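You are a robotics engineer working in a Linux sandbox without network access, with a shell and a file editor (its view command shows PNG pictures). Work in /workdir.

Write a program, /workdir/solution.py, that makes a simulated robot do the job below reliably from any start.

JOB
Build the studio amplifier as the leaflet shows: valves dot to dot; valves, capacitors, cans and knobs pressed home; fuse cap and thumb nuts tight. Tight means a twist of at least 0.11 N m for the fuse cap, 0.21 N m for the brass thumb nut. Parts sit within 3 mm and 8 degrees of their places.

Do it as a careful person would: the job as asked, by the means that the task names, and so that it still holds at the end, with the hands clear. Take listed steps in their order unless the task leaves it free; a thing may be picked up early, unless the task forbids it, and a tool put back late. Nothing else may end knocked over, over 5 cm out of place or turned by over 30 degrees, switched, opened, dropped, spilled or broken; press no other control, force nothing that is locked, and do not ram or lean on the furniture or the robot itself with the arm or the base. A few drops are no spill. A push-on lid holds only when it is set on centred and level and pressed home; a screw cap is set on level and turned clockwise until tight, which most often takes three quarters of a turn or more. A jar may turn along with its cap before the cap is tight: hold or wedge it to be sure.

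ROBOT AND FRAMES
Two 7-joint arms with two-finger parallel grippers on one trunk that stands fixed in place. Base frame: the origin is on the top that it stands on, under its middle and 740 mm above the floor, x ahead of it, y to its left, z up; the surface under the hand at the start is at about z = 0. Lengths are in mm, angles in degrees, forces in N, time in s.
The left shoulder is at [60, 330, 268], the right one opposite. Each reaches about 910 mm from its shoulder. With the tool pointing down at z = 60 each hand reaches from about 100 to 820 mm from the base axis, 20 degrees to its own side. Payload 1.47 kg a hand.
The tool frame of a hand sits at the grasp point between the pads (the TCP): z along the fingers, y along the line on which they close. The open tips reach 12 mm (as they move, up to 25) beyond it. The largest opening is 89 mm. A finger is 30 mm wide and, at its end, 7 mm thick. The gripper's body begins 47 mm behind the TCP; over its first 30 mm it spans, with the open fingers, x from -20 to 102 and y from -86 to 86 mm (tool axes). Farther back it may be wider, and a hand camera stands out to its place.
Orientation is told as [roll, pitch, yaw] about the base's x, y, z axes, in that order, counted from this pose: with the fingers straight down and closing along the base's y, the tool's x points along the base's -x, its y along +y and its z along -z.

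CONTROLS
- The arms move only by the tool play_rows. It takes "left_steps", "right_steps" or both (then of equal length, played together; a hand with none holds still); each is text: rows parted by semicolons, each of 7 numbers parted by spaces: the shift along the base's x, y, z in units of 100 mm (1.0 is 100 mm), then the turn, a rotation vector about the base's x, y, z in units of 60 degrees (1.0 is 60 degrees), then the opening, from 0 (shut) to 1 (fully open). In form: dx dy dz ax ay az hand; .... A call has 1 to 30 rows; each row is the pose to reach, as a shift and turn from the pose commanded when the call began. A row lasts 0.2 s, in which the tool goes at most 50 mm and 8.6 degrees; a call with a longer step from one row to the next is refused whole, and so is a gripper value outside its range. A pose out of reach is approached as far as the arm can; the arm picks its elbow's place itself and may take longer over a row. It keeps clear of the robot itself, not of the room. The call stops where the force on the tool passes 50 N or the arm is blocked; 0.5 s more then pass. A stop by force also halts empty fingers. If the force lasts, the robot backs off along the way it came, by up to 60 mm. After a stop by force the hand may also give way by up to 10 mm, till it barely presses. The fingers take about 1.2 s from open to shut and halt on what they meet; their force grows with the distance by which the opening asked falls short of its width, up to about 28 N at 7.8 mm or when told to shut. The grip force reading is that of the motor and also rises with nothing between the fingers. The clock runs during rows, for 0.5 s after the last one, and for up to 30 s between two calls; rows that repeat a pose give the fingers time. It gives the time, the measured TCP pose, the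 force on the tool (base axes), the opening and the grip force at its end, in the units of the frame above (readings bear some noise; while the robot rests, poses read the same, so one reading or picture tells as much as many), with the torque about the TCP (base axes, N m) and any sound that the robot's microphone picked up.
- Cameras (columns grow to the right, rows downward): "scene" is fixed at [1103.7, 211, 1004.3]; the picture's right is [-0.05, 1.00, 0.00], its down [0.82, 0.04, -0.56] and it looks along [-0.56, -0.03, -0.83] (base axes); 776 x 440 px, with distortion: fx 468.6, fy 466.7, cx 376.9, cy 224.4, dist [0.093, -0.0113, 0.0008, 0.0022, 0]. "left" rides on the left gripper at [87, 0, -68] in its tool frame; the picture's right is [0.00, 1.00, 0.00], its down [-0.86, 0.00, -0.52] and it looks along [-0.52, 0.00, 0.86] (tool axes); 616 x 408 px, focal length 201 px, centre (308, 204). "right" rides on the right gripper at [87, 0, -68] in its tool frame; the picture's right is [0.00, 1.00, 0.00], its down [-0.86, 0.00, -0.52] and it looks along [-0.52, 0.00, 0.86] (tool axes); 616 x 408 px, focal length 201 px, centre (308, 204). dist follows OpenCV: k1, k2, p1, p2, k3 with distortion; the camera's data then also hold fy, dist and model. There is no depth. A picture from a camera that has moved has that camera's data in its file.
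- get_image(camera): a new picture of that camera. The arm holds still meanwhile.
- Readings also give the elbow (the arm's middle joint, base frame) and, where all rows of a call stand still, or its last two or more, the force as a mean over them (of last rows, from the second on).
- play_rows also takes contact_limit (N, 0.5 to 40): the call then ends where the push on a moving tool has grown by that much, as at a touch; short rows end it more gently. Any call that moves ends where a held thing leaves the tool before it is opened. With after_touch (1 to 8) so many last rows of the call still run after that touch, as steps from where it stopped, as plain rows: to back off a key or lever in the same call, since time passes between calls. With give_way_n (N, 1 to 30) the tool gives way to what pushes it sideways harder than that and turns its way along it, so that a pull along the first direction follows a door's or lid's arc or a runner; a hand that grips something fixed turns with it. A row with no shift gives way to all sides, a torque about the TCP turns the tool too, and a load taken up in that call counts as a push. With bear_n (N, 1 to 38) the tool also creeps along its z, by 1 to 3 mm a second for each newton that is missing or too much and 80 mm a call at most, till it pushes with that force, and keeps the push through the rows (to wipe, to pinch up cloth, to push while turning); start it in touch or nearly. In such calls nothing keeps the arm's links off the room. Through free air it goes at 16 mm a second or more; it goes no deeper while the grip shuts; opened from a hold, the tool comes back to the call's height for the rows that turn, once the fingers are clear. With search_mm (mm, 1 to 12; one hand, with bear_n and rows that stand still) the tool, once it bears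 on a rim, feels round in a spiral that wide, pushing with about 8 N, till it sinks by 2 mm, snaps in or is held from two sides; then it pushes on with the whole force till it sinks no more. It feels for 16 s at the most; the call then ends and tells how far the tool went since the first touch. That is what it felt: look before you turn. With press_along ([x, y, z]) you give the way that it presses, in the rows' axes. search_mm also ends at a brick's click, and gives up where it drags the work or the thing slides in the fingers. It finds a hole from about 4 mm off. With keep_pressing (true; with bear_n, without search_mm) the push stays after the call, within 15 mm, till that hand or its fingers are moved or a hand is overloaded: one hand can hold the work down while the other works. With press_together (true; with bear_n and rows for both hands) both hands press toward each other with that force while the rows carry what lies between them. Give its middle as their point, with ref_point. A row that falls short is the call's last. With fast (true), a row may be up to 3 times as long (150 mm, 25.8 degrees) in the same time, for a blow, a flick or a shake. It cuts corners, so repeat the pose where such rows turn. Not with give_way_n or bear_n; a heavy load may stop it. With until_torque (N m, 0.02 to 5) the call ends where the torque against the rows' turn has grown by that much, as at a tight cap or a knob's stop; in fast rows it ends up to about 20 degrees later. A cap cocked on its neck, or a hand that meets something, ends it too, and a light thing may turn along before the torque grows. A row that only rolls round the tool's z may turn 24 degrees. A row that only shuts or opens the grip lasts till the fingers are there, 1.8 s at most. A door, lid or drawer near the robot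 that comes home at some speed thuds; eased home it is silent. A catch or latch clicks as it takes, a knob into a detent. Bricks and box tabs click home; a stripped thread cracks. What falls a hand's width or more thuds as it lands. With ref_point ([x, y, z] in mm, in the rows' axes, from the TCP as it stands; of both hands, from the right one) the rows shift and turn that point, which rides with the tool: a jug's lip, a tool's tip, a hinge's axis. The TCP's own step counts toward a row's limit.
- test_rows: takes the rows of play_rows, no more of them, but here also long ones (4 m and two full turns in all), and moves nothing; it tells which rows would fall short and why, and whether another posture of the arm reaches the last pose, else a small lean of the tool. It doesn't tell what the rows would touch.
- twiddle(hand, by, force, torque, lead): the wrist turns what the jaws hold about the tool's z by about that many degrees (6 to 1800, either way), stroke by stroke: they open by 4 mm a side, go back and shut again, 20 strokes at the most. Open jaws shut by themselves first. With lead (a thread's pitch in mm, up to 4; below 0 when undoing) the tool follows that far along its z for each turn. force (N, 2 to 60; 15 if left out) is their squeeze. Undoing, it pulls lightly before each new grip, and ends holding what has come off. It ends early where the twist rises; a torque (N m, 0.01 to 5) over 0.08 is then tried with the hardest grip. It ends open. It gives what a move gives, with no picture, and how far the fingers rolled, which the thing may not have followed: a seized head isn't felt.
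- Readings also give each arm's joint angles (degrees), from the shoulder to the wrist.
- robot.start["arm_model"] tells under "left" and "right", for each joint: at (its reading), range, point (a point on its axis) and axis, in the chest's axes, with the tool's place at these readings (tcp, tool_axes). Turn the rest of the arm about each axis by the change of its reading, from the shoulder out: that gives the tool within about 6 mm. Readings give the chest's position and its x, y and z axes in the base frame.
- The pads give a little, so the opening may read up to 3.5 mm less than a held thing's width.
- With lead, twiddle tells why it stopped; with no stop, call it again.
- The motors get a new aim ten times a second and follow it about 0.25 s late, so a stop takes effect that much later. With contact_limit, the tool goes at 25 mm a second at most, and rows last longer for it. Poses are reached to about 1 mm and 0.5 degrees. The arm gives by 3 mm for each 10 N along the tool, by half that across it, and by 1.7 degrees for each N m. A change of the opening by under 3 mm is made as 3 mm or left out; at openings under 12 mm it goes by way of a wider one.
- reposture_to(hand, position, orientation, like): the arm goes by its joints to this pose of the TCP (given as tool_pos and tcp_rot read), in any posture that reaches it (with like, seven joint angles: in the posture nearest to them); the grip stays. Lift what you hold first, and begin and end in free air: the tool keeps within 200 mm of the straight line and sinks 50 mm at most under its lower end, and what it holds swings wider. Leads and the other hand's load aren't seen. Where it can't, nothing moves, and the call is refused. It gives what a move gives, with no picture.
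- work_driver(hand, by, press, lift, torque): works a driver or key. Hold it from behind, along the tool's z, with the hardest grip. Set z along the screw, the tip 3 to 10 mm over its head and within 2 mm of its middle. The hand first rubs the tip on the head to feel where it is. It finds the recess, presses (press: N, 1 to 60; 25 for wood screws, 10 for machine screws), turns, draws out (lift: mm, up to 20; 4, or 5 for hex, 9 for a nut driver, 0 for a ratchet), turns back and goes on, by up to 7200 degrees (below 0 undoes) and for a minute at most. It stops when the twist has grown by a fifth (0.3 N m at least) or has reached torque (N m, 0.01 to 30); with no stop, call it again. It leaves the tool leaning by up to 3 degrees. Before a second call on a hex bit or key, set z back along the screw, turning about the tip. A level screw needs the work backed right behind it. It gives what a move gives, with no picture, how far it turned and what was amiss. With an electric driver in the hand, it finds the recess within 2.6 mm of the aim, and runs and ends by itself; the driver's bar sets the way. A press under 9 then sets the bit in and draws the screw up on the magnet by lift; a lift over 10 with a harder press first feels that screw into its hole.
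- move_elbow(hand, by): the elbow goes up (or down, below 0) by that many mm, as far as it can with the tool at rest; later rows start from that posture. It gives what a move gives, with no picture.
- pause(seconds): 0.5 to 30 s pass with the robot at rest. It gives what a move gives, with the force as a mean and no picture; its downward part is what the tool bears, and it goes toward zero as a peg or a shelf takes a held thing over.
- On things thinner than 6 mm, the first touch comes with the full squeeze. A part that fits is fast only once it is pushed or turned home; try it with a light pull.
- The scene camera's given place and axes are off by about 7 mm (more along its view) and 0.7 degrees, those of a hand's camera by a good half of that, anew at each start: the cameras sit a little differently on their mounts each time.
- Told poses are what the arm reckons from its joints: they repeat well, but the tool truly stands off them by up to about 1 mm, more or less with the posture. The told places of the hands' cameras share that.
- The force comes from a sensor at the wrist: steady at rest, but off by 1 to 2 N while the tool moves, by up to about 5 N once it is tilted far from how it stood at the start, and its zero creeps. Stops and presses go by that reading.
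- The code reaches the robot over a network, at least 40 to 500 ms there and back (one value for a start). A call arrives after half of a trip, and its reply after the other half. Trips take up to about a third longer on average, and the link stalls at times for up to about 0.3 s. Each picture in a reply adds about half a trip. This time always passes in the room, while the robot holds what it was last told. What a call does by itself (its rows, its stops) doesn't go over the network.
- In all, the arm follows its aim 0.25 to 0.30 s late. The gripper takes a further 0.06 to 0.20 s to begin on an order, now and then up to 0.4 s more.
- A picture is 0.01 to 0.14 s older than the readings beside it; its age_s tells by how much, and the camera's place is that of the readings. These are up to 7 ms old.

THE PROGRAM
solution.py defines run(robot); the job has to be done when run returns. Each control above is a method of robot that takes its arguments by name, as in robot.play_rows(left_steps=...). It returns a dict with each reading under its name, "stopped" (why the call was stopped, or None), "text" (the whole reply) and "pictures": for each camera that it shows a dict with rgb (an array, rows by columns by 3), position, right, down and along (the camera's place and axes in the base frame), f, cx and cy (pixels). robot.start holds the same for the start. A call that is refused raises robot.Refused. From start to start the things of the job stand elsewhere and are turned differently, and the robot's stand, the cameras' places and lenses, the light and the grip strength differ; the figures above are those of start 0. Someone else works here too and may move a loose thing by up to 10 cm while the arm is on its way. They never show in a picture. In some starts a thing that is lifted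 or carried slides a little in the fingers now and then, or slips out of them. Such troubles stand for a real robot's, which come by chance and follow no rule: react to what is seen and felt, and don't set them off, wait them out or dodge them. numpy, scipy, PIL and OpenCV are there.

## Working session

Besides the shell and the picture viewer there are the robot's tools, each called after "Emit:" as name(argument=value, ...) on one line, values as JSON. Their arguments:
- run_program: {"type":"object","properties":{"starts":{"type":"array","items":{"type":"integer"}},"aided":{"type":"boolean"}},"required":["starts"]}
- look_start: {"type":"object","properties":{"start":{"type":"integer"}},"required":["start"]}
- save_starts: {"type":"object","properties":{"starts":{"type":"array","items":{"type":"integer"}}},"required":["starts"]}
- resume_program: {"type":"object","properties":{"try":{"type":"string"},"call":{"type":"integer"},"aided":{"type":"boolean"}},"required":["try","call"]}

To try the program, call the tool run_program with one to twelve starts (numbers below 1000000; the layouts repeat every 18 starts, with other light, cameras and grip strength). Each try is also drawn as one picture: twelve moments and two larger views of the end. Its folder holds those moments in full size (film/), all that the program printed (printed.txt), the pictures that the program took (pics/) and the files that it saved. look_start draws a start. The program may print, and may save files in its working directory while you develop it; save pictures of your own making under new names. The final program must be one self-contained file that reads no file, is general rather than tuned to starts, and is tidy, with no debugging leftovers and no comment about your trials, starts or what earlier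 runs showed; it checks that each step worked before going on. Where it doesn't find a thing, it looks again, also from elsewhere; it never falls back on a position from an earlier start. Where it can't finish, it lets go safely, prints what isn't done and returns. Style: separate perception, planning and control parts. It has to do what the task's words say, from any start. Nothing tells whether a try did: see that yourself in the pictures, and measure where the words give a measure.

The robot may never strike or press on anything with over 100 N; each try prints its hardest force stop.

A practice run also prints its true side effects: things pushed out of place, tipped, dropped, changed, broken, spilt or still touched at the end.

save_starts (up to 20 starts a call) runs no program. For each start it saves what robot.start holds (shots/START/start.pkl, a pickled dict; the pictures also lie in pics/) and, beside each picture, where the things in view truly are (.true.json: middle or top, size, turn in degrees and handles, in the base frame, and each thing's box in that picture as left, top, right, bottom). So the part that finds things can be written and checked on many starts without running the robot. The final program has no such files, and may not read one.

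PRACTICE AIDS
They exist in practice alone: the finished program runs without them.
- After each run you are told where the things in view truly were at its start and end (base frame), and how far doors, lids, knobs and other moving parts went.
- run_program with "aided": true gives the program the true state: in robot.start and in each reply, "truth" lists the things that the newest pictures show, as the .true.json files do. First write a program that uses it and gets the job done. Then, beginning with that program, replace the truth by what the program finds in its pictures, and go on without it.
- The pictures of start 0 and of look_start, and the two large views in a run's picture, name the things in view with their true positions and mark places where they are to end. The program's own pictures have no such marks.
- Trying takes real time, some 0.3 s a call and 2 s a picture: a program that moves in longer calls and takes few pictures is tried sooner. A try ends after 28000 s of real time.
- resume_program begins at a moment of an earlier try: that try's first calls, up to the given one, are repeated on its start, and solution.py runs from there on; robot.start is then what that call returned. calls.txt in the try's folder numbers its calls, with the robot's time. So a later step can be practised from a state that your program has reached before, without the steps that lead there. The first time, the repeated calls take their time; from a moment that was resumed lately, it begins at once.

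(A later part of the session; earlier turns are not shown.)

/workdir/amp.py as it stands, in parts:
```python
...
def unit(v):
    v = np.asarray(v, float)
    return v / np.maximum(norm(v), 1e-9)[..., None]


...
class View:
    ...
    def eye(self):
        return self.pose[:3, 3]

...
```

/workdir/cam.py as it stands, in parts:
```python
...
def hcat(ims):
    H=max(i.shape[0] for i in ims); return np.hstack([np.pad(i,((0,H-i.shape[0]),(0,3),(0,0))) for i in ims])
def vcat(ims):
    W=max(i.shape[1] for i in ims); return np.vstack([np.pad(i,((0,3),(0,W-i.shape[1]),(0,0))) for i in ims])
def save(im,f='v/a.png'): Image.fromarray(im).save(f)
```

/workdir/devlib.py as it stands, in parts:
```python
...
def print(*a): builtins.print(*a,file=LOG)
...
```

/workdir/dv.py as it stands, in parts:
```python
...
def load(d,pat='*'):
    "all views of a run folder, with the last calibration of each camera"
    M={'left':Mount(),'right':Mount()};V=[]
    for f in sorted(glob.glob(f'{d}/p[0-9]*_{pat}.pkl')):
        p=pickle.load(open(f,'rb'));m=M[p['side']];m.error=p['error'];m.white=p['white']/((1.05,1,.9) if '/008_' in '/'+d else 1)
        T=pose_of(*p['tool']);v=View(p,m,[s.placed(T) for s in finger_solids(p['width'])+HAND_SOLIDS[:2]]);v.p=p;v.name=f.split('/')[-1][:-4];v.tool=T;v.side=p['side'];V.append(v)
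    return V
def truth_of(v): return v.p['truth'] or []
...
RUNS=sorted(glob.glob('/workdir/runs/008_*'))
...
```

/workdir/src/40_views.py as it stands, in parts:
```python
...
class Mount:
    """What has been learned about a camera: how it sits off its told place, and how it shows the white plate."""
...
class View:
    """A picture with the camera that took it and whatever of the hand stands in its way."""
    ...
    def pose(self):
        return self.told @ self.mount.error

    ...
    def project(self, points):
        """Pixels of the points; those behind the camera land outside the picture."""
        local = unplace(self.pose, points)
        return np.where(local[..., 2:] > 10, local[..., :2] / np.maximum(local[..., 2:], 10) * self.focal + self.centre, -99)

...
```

View /workdir/v/a.png

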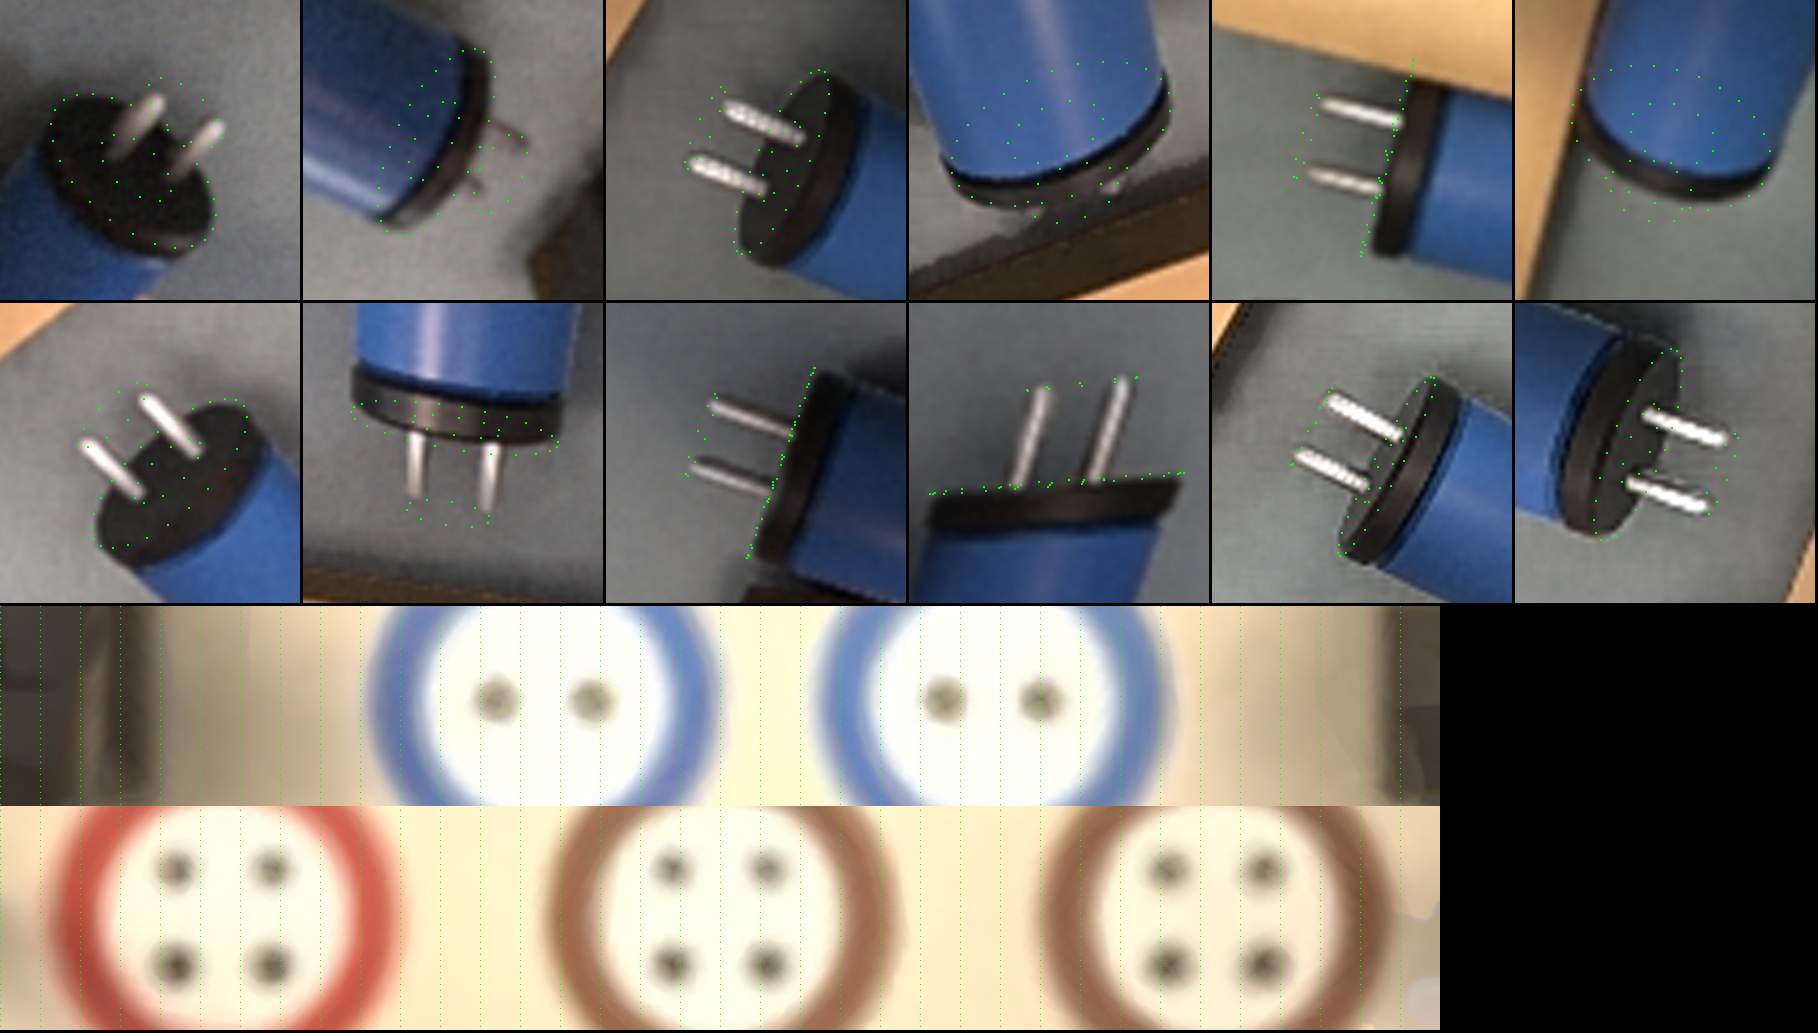

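```bash
cd /workdir && cat > t.py <<'E'
from dv import *
for d,name in((RUNS[1],'shield can'),(RUNS[7],'fuse cap')):
    last=None
    for v in load(d):
        if v.side!='left':continue
        c=[t['centre'] for t in truth_of(v) if t['name']==name]
        if c and sorted(c)!=last and (len(c)==2 or name=='fuse cap'): print(v.name,sorted(c),'tool',v.tool[:3,3],'prev',prev if last else '');last=sorted(c)
        prev=(v.name,v.tool[:3,3])
s=pickle.load(open('runs/008_start22/start.pkl','rb'));p=s['pictures']['scene'];v=View(p,Mount())
K=np.array([[p['f'],0,p['cx']],[0,p['fy'],p['cy']],[0,0,1]])
def ray(u): n=cv2.undistortPoints(np.array([[u]],float)/2,K,np.array(p['dist']))[0,0];return v.pose[:3,:3]@np.r_[n,1]
def onz(u): r=ray(u);return v.eye-r*v.eye[2]/r[2]
A,B=onz((945,387)),onz((1268,601));e=unit(B-A)
def top(u,F): r=ray(u);return v.eye+r*((F-v.eye)@e)/(r@e)
Q=np.array([A,B,top((1487,300),B),top((1077,148),A)]);print(Q)
ims=[]
for k in range(18):
    v=View(pickle.load(open(f'shots/{k}/start.pkl','rb'))['pictures']['scene'],Mount());im=v.rgb.copy()
    cv2.polylines(im,[v.project(Q).astype(np.int32)],True,(0,255,0),2);ims.append(cv2.resize(im,(310,176),interpolation=cv2.INTER_AREA))
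save(vcat([hcat(ims[i:i+6]) for i in(0,6,12)]))
E
python t.py
```

```text
p027_l_cal [[583.0, 329.0, 57.0], [642.0, 410.0, 57.0]] tool [364.4 131.3 255.8] prev 
p043_l_shieldcan [[621.0, 336.0, 57.0], [642.0, 410.0, 57.0]] tool [597.6 306.9 139.9] prev ('p042_l_flutedknob', array([681.3, 221. ,  82.6]))
p027_l_cal [[844.0, 320.0, 33.0]] tool [366.6 130.8 256.7] prev 
p046_l_fusecap [[776.0, 342.0, 33.0]] tool [821.4 311.3 108.3] prev ('p045_l_shieldcan', array([705.5, 386.6, 138.8]))
[[205.63 369.29   0.  ]
 [551.64 615.27  -0.  ]
 [467.98 732.94 267.87]
 [117.45 493.33 260.72]]
```

View /workdir/v/a.png

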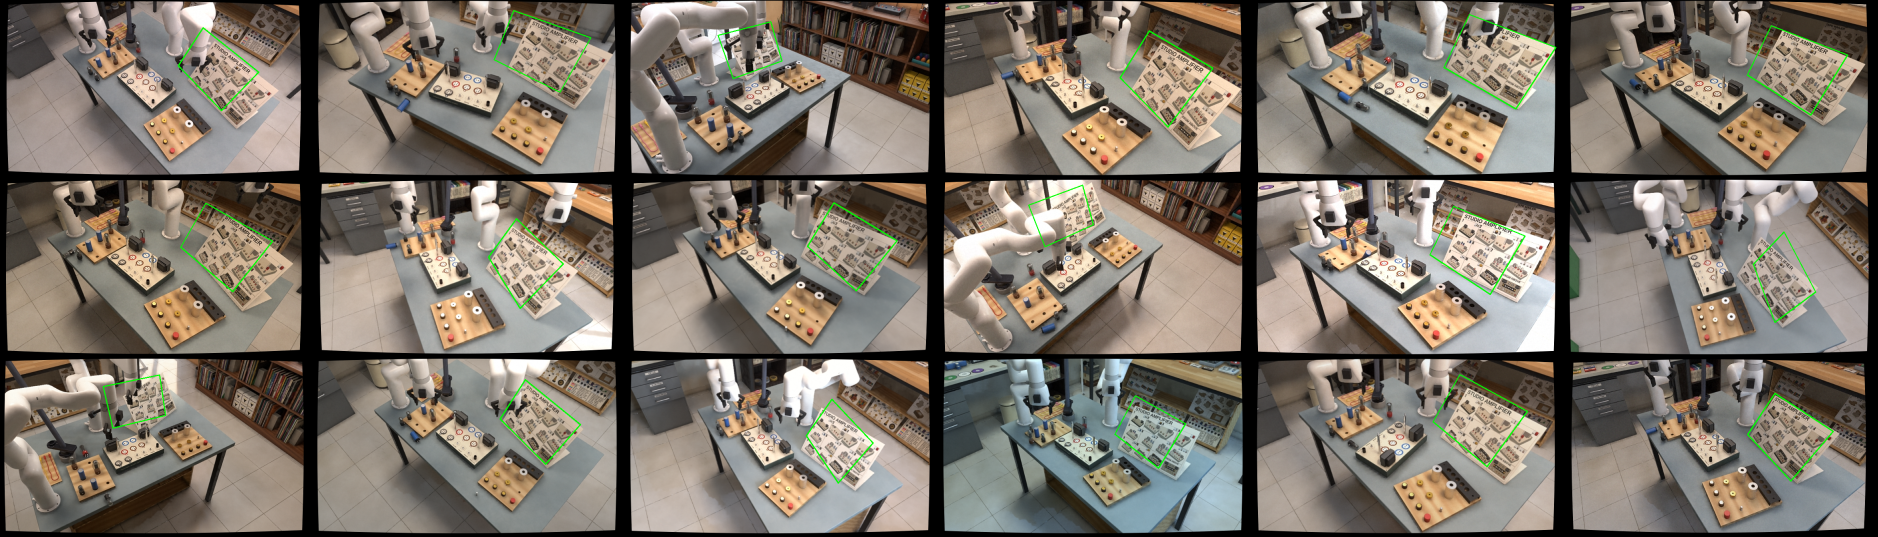

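```bash
cd /workdir; ls; wc -l src/*; cat src/10_geometry.py src/20_robot_shape.py
```

```text
amp.py
ba.py
cam.py
det.py
detall.sh
devhook.py
devlib.py
dv.py
exp.py
fix004.pkl
geo.py
lg.sh
mk.sh
mont.py
o1.txt
o2.txt
pics
plan18.py
prof.py
runs
shots
solution.py
src
start0
t.py
tab.py
v
  179 src/10_geometry.py
   38 src/20_robot_shape.py
   83 src/30_kit.py
  115 src/35_parts.py
  271 src/40_views.py
  207 src/50_finding.py
  155 src/60_planning.py
  108 src/70_control.py
 1156 total
"""Builds the studio amplifier of the leaflet with two arms.

The file has five parts: geometry, the kit's dimensions, perception, planning and control, followed by the job itself.
Lengths are in mm and angles in degrees; a pose is a 4 x 4 matrix in the base frame unless something else is said.
"""
from dataclasses import dataclass, field
from functools import cached_property, lru_cache
from itertools import product

import cv2
import numpy as np
from scipy import ndimage
from scipy.spatial.transform import Rotation

# ======================================================================================================================
# Geometry
# ======================================================================================================================

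X, Y, Z = np.eye(3)
FINGERS_DOWN = np.diag([-1.0, 1.0, -1.0])


def norm(v):
    return np.linalg.norm(v, axis=-1)


def unit(v):
    v = np.asarray(v, float)
    return v / np.maximum(norm(v), 1e-9)[..., None]


def wrap(angle):
    return (angle + 180) % 360 - 180


def ramp(value, none, full):
    return np.clip((value - none) / (full - none), 0, 1)


def turn(axis, angle):
    """Rotation matrix about an axis."""
    return Rotation.from_rotvec(unit(axis) * angle, degrees=True).as_matrix()


def rotation_vector(matrix):
    return Rotation.from_matrix(matrix).as_rotvec(degrees=True)


def angle_between(a, b):
    return np.degrees(np.arccos(np.clip(np.sum(unit(a) * unit(b), axis=-1), -1, 1)))


def bearing(v):
    """Direction of a vector seen from above."""
    return np.degrees(np.arctan2(v[1], v[0]))


def spokes(angles):
    """Level unit vectors at these bearings."""
    a = np.radians(angles)
    return np.stack([np.cos(a), np.sin(a), np.zeros_like(a)], axis=-1)


def pose_of(position=(0, 0, 0), axes=np.eye(3)):
    pose = np.eye(4)
    pose[:3, :3], pose[:3, 3] = axes, position
    return pose


def place(pose, points):
    """Points of a body's own frame in the frame that its pose is given in."""
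    return np.asarray(points, float) @ pose[:3, :3].T + pose[:3, 3]


def unplace(pose, points):
    return (np.asarray(points, float) - pose[:3, 3]) @ pose[:3, :3]


def inverse(pose):
    return pose_of(-pose[:3, 3] @ pose[:3, :3], pose[:3, :3].T)


def shifted(pose, shift):
    return pose_of(pose[:3, 3] + shift, pose[:3, :3])


def swung(pose, rotation, centre):
    """The pose turned about a point."""
    return pose_of(rotation @ (pose[:3, 3] - centre) + centre, rotation @ pose[:3, :3])


def least_turn(a, b):
    """The smallest rotation that takes direction a to direction b."""
    axis = np.cross(a, b)
    if norm(axis) < 1e-9:
        axis = np.cross(a, X if abs(a[0]) < 0.9 else Y)
    return turn(axis, angle_between(a, b))


def tool_axes(heading, lean=0.0):
    """A tool that points down with its camera behind the fingers; leaning swings the fingers forward."""
    return turn(Z, heading) @ turn(Y, -lean) @ FINGERS_DOWN


def heading_of(tool):
    return bearing(tool[:3, 1]) - 90


@dataclass
class Solid:
    """An upright prism of its own frame with rounded sides: a box, or a cylinder if rounded all the way."""
    pose: np.ndarray
    half: np.ndarray
    rounding: float = 0.0

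    @staticmethod
    def box(low, high):
        low, high = np.array(low, float), np.array(high, float)
        return Solid(pose_of((low + high) / 2), (high - low) / 2)

    @staticmethod
    def cylinder(x, y, bottom, top, radius):
        return Solid(pose_of((x, y, (bottom + top) / 2)), np.array([radius, radius, (top - bottom) / 2]), radius)

    def placed(self, pose):
        return Solid(pose @ self.pose, self.half, self.rounding)

    def distance(self, points):
        """Signed distance from the surface, below zero inside."""
        q = np.abs(unplace(self.pose, points))
        a, b = q[..., 0] - (self.half[0] - self.rounding), q[..., 1] - (self.half[1] - self.rounding)
        side = np.hypot(np.maximum(a, 0), np.maximum(b, 0)) + np.minimum(np.maximum(a, b), 0) - self.rounding
        end = q[..., 2] - self.half[2]
        return np.hypot(np.maximum(side, 0), np.maximum(end, 0)) + np.minimum(np.maximum(side, end), 0)

    def entry(self, eye, points):
        """At what share of the way from the eye to each point the solid begins; infinite if the line misses it."""
        origin = unplace(self.pose, eye)
        ray = unplace(self.pose, points) - origin
        ray = np.where(np.abs(ray) < 1e-9, 1e-9, ray)
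        a, b = (-self.half - origin) / ray, (self.half - origin) / ray
        enter, leave = np.minimum(a, b).max(axis=-1), np.maximum(a, b).min(axis=-1)
        if self.rounding:
            square = ray[..., 0] ** 2 + ray[..., 1] ** 2
            middle = -(ray[..., :2] @ origin[:2]) / square
            reach = np.sqrt(np.maximum(middle ** 2 - (origin[:2] @ origin[:2] - self.rounding ** 2) / square, 0))
            enter, leave = np.maximum(enter, middle - reach), np.minimum(leave, middle + reach)
        return np.where((enter < leave) & (leave > 0), enter, np.inf)

    def skin(self, spacing):
        """Points all over the surface of the enclosing box."""
        ticks = [np.linspace(-h, h, int(np.ceil(2 * h / spacing)) + 1) for h in self.half]
        grid = np.stack(np.meshgrid(*ticks), axis=-1).reshape(-1, 3)
        grid = grid[np.isclose(np.abs(grid), self.half).any(axis=1)]
        if self.rounding:
            grid[:, :2] *= np.minimum(1, self.rounding / np.maximum(norm(grid[:, :2]), 1e-9))[:, None]
        return place(self.pose, grid)


def clearance(solids, points, horizon=40.0):
    """Distance of each point from the nearest solid, as far as the horizon."""
    flat = points.reshape(-1, 3)
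    least = np.full(len(flat), horizon)
    for solid in solids:
        extent = np.abs(solid.pose[:3, :3]) @ solid.half + horizon
        near = np.flatnonzero(np.abs(flat[:, 2] - solid.pose[2, 3]) < extent[2])
        near = near[(np.abs(flat[near, :2] - solid.pose[:2, 3]) < extent[:2]).all(axis=1)]
        least[near] = np.minimum(least[near], solid.distance(flat[near]))
    return least.reshape(points.shape[:-1])


def free_range(solids, eye, points):
    """How far the eye sees toward each point before a solid begins."""
    share = np.full(points.shape[:-1], np.inf)
    for solid in solids:
        share = np.minimum(share, solid.entry(eye, points))
    return share * norm(points - eye)


# ======================================================================================================================
# Dimensions: the robot
# ======================================================================================================================

FULL_OPENING = 88.8
CAMERA_IN_TOOL = np.array([87.3, 0.0, -68.0])
CAMERA_TILT = 31.1                                   # between the fingers and the hand camera's line of sight
SHOULDERS = {"left": np.array([60.0, 330.0, 268.0]), "right": np.array([60.0, -330.0, 268.0])}

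STAND = [Solid.cylinder(-8, 0, 0, 100, 50),          # the mast between the arms: foot, bracket and tube
         Solid.box((-140, -30, 85), (70, 31, 138)),
         Solid.cylinder(0, 0, 0, 700, 30).placed(pose_of((-10, 0, 130), turn(Y, -17))),
         *(Solid.cylinder(x, y, 0, 330, 68) for x, y, _ in SHOULDERS.values())]
BENCH = Solid.box((-1500, -1500, -100), (1500, 1500, 0))


def fingertip(opening):
    """How far the fingers reach beyond the TCP at an opening."""
    return 55 * np.sqrt(1 - ((opening - 18) / 110) ** 2) - 30


def finger_solids(opening):
    """The two fingers with their links, in the tool's frame."""
    tip, pad = fingertip(opening), opening / 2
    steps = [(15, 0, 7, tip - 12, tip), (15, 0, 12, tip - 37, tip - 12), (15, 3, 22, tip - 50, tip - 37),
             (19, 8, 41, -77, tip - 50)]
    return [Solid.box((-x, min(s * (pad + a), s * (pad + b)), low), (x, max(s * (pad + a), s * (pad + b)), high))
            for x, a, b, low, high in steps for s in (-1, 1)]


HAND_SOLIDS = [Solid.box((-20, -50, -77), (20, 50, -47)),        # palm
               Solid.box((-40, -62, -150), (40, 62, -72)),       # housing
               Solid.box((-66, -22, -135), (-40, 22, -85)),      # the box on its front
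               Solid.box((66, -26, -100), (104, 26, -47)),       # camera
               Solid.box((40, -15, -150), (95, 15, -90)),        # the camera's stalk
               Solid.cylinder(0, 0, -280, -150, 52)]             # wrist
```

```bash
cd /workdir; cat src/00*.py 2>/dev/null; cat src/30_kit.py src/35_parts.py
```

```text
# ======================================================================================================================
# Dimensions: the kit
# ======================================================================================================================

@dataclass
class Edges:
    """Points on a body's edges, each with the edge's direction, the normals of the two faces that meet there, and
    the side on which the picture is brighter (zero where that is not known)."""
    points: np.ndarray
    tangents: np.ndarray
    faces: np.ndarray
    brighter: np.ndarray

    @staticmethod
    def join(pieces):
        return Edges(*(np.concatenate([getattr(piece, name) for piece in pieces]) for name in Edges.__annotations__))

    @staticmethod
    def circle(centre, radius, brighter=0, faces=((0, 1), (0, 1)), spacing=3.0):
        """A level circle; brighter is +1 for outside, and each face is given as its (outward, upward) normal."""
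        count = max(8, int(2 * np.pi * radius / spacing))
        out = spokes(np.arange(count) * 360 / count)
        normals = np.stack([a * out + b * Z for a, b in faces], axis=1)
        return Edges(np.array(centre) + radius * out, np.cross(Z, out), normals, brighter * out)

    @staticmethod
    def rectangle(half_length, half_width, height, brighter=0, faces=((0, 1), (0, 1)), spacing=6.0):
        pieces = []
        for out, distance, half in zip(spokes([0, 90, 180, 270]), [half_length, half_width] * 2,
                                       [half_width, half_length] * 2):
            along = np.cross(Z, out)
            points = distance * out + height * Z + np.arange(spacing / 2 - half, half, spacing)[:, None] * along
            each = np.ones((len(points), 1))
            normals = np.stack([each * (a * out + b * Z) for a, b in faces], axis=1)
            pieces.append(Edges(points, each * along, normals, each * brighter * out))
        return Edges.join(pieces)

    def facing(self, eye):
        """The edges that a convex body shows to an eye given in its own frame."""
        shown = np.einsum("nfk,nk->nf", self.faces, unit(eye - self.points)).max(axis=1) > 0.12
        return Edges(self.points[shown], self.tangents[shown], self.faces[shown], self.brighter[shown])


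# The chassis' frame stands on the bench under its middle, with x toward the fuse holder and y toward the back.
PLATE = 50.0
CAPACITOR_SOCKETS = [(-22, 68), (34, 68)]
DRIVER_SOCKETS = [(-135, -68), (-70, -68)]
OUTPUT_SOCKETS = [(0, 0), (62, 0)]
RECTIFIER_SOCKET = (-62, 0)
SHAFTS = [(-8, -68), (40, -68), (88, -68)]
FUSE_HOLDER = (140, -68)
POSTS = [(100, 0), (-100, 0)]
OPEN_RINGS = [*CAPACITOR_SOCKETS, *OUTPUT_SOCKETS, RECTIFIER_SOCKET]
RING_RADII = (16.8, 22.3)

CHASSIS_SOLIDS = [Solid.box((-170, -105, 0), (170, 105, PLATE)),
                  Solid.box((-156, 40, PLATE), (-75, 100, 122)), Solid.box((84, 41, PLATE), (156, 99, 116)),
                  Solid.cylinder(*FUSE_HOLDER, PLATE, 77, 8.5),
                  *(Solid.cylinder(*at, PLATE, 59, 18.5) for at in DRIVER_SOCKETS),
                  *(Solid.cylinder(*at, PLATE, 66, 3) for at in SHAFTS),
                  *(Solid.cylinder(*at, PLATE, 166, 6) for at in POSTS),
                  *(Solid.cylinder(*at, 166, 183, 3) for at in POSTS)]


def printed_edges():
    """What is printed on the chassis' plate: its border, the rings round the sockets and the dots before them."""
    pieces = [Edges.rectangle(167.7, 102.6, PLATE, -1)]
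    pieces += [Edges.circle((*at, PLATE), RING_RADII[0], -1) for at in OPEN_RINGS]
    pieces += [Edges.circle((*at, PLATE), RING_RADII[1], +1) for at in OPEN_RINGS + DRIVER_SOCKETS]
    for x, y in [*OUTPUT_SOCKETS, RECTIFIER_SOCKET, *DRIVER_SOCKETS]:
        pieces.append(Edges.circle((x, y - 25, PLATE), 3.9, -1))
    return Edges.join(pieces)


CHASSIS_EDGES = printed_edges()


TRAY_TOP = 20.0
VALVE_TRAY, SMALL_TRAY = (105.0, 140.0), (120.0, 150.0)          # half their lengths and widths
TRAY_HOLES = [(-75, -100), (0, -100), (75, -100), (-40, 0), (50, 0), (-60, 100), (30, 100)]
TRAY_HOLE_RADIUS = 9.0


class Curve:
    """A smooth surface of revolution, given by (radius, height) pairs from the bottom up."""

    def __init__(self, *profile, brighter=+1):
        profile, self.brighter = np.array(profile, float), brighter
        run = np.r_[0, np.cumsum(norm(np.diff(profile, axis=0)))]
        at = np.linspace(0, run[-1], int(run[-1] / 2.5) + 2)
        rings = np.stack([np.interp(at, run, column) for column in profile.T], axis=1)
        slope = unit(np.gradient(rings, axis=0))[:, None, :, None]
        out = spokes(np.arange(0, 360, 10))
        self.points = rings[:, None, :1] * out + rings[:, None, 1:] * Z
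        self.normals = slope[:, :, 1] * out - slope[:, :, 0] * Z

    def contour(self, eye):
        """Where the surface turns away from an eye."""
        table = np.dstack([np.sum(self.normals * (eye - self.points), axis=-1), self.points, self.normals])
        found = []
        for a, b in ((table[:-1], table[1:]), (table, np.roll(table, 1, axis=1))):
            crossing = a[..., 0] * b[..., 0] < 0
            a, b = a[crossing], b[crossing]
            found.append(a + (b - a) * (a[:, :1] / (a[:, :1] - b[:, :1])))
        points, normals = np.split(np.concatenate(found)[:, 1:], 2, axis=1)
        return Edges(points, unit(np.cross(normals, points - eye)), np.stack([normals] * 2, axis=1),
                     self.brighter * normals)


def dome(radius, height, top):
    return [(radius * np.cos(a), height + (top - height) * np.sin(a)) for a in np.linspace(0, 1.45, 8)]


def top_rim(radius, height):
    return Edges.circle((0, 0, height), radius, faces=((0, 1), (1, 0)), spacing=2.5)


def bottom_rim(radius, height, brighter=+1):
    return Edges.circle((0, 0, height), radius, brighter, faces=((0, -1), (1, 0)), spacing=2.5)


def disc(radius, height, brighter=0, x=0):
    return Edges.circle((x, 0, height), radius, brighter, spacing=2.0)


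@dataclass(eq=False)
class Kind:
    """A sort of part. Its frame has its origin at its foot, z along its axis and a valve's dot toward -y."""
    name: str
    solids: list
    curves: list
    rims: list
    cues: list               # (point, colour): what pictures show there; the first one is searched for
    sunk: float = 0.0        # how deep it stands in a tray's hole

    @cached_property
    def height(self):
        return max(solid.pose[2, 3] + solid.half[2] for solid in self.solids)

    @cached_property
    def radius(self):
        return max(solid.half[1] for solid in self.solids)

    @cached_property
    def surround(self):
        """Points beside the first cue that lie clear of the part."""
        reach = np.max([solid.half for solid in self.solids], axis=0) + 7
        return self.cues[0][0] + reach * spokes([0, 90, 180, 270])

    def outline(self, eye):
        return Edges.join([rim.facing(eye) for rim in self.rims] + [curve.contour(eye) for curve in self.curves])


def stack(*steps):
    """Cylinders on one another, each as (radius, top), from the foot up."""
    return [Solid.cylinder(0, 0, bottom, top, radius)
            for bottom, (radius, top) in zip([0] + [top for _, top in steps], steps)]


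def on_axis(*cues):
    return [(height * Z, colour) for height, colour in cues]


DOT_HEIGHT = 29.0
KNOB = Kind("knob", stack((13, 18)), [Curve((12.5, 0), (12.5, 15))], [bottom_rim(12.6, 0.6), disc(9.2, 17.9, -1)],
            on_axis((5, "dim"), (18, "brass")))
FUSE = Kind("fuse", stack((5, 38)), [Curve((4.8, 0), (4.8, 37), brighter=0)], [top_rim(4.8, 37.6), bottom_rim(4.8, 0.5, 0)],
            on_axis((35, "detail"), (26, "detail"), (17, "detail")), sunk=15)
CAP = Kind("fuse cap", stack((12.7, 26)), [Curve((12.4, 0), (12.4, 25))], [top_rim(12.4, 25.6), bottom_rim(12.4, 0.5)],
           on_axis((13, "red"), (3, "red"), (23, "red")))
CAPACITOR = Kind("capacitor", stack((9, 13), (16.5, 85)), [Curve((15.7, 18), (15.7, 84))],
                 [top_rim(15.9, 84), disc(13.2, 85), bottom_rim(16.2, 14.3)],
                 on_axis((48, "blue"), (30, "blue"), (66, "blue"), (13, "dark")), sunk=13)
DRIVER = Kind("driver valve", stack((9, 14), (14.5, 38), (13.5, 80)),
              [Curve((14.1, 15), (14.1, 38)), Curve((13.4, 38), *dome(13.5, 68, 80.4))],
              [bottom_rim(14.2, 15), top_rim(14.4, 38.3)],
              on_axis((26, "dark"), (48, "dim"), (58, "dim"), (72, "detail")), sunk=14)
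CAN = Kind("shield can", stack((21.8, 74)), [Curve((20.7, 0), (20.7, 74), brighter=0)],
           [top_rim(20.9, 74), disc(7.7, 74, +1), bottom_rim(20.8, 0.6, 0)],
           [(74 * Z, "dark"), *((74 * Z + 15 * out, "metal") for out in spokes([0, 90, 180, 270]))])
OUTPUT = Kind("output valve", stack((9, 14), (16.5, 45), (22.5, 98), (15, 117)),
              [Curve((16.4, 15), (16.4, 39)),
               Curve((15, 39), (16.8, 50), (20.8, 66), (22.6, 79), (20.9, 88), (15.6, 98), *dome(14.3, 104, 118))],
              [bottom_rim(16.4, 15), top_rim(16.3, 39.4)],
              on_axis((26, "brown"), (58, "dim"), (76, "dim"), (108, "detail")), sunk=14)
RECTIFIER = Kind("rectifier valve", stack((9, 14), (16.5, 39), (18, 107)),
                 [Curve((16.4, 15), (16.4, 39)), Curve((15.2, 39), (18.1, 47), *dome(18, 91, 108))],
                 [bottom_rim(16.4, 15), top_rim(16.2, 39.5)],
                 on_axis((26, "red"), (58, "dim"), (74, "dim"), (98, "detail")), sunk=14)
GUARD = Kind("valve guard", [Solid.box((-116, -28, 0), (116, 28, 21))], [],
             [Edges.rectangle(116, 28, 21, faces=((0, 1), (1, 0)), spacing=4),
              *(disc(3.6, 21, x=x) for x, _ in POSTS)],
             [(np.array([x, y, 18.0]), "dim") for x in (0, -110, 110) for y in (0, -20, 20)])
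NUT = Kind("thumb nut", stack((14.3, 16)), [Curve((14, 7), (14, 15), brighter=0)],
           [top_rim(13.8, 15.5), bottom_rim(13.9, 7, 0), disc(3, 15.9, +1)],
           [(13 * Z, "brass"), *((16 * Z + 9 * out, "brass") for out in spokes([0, 90, 180, 270]))])
```

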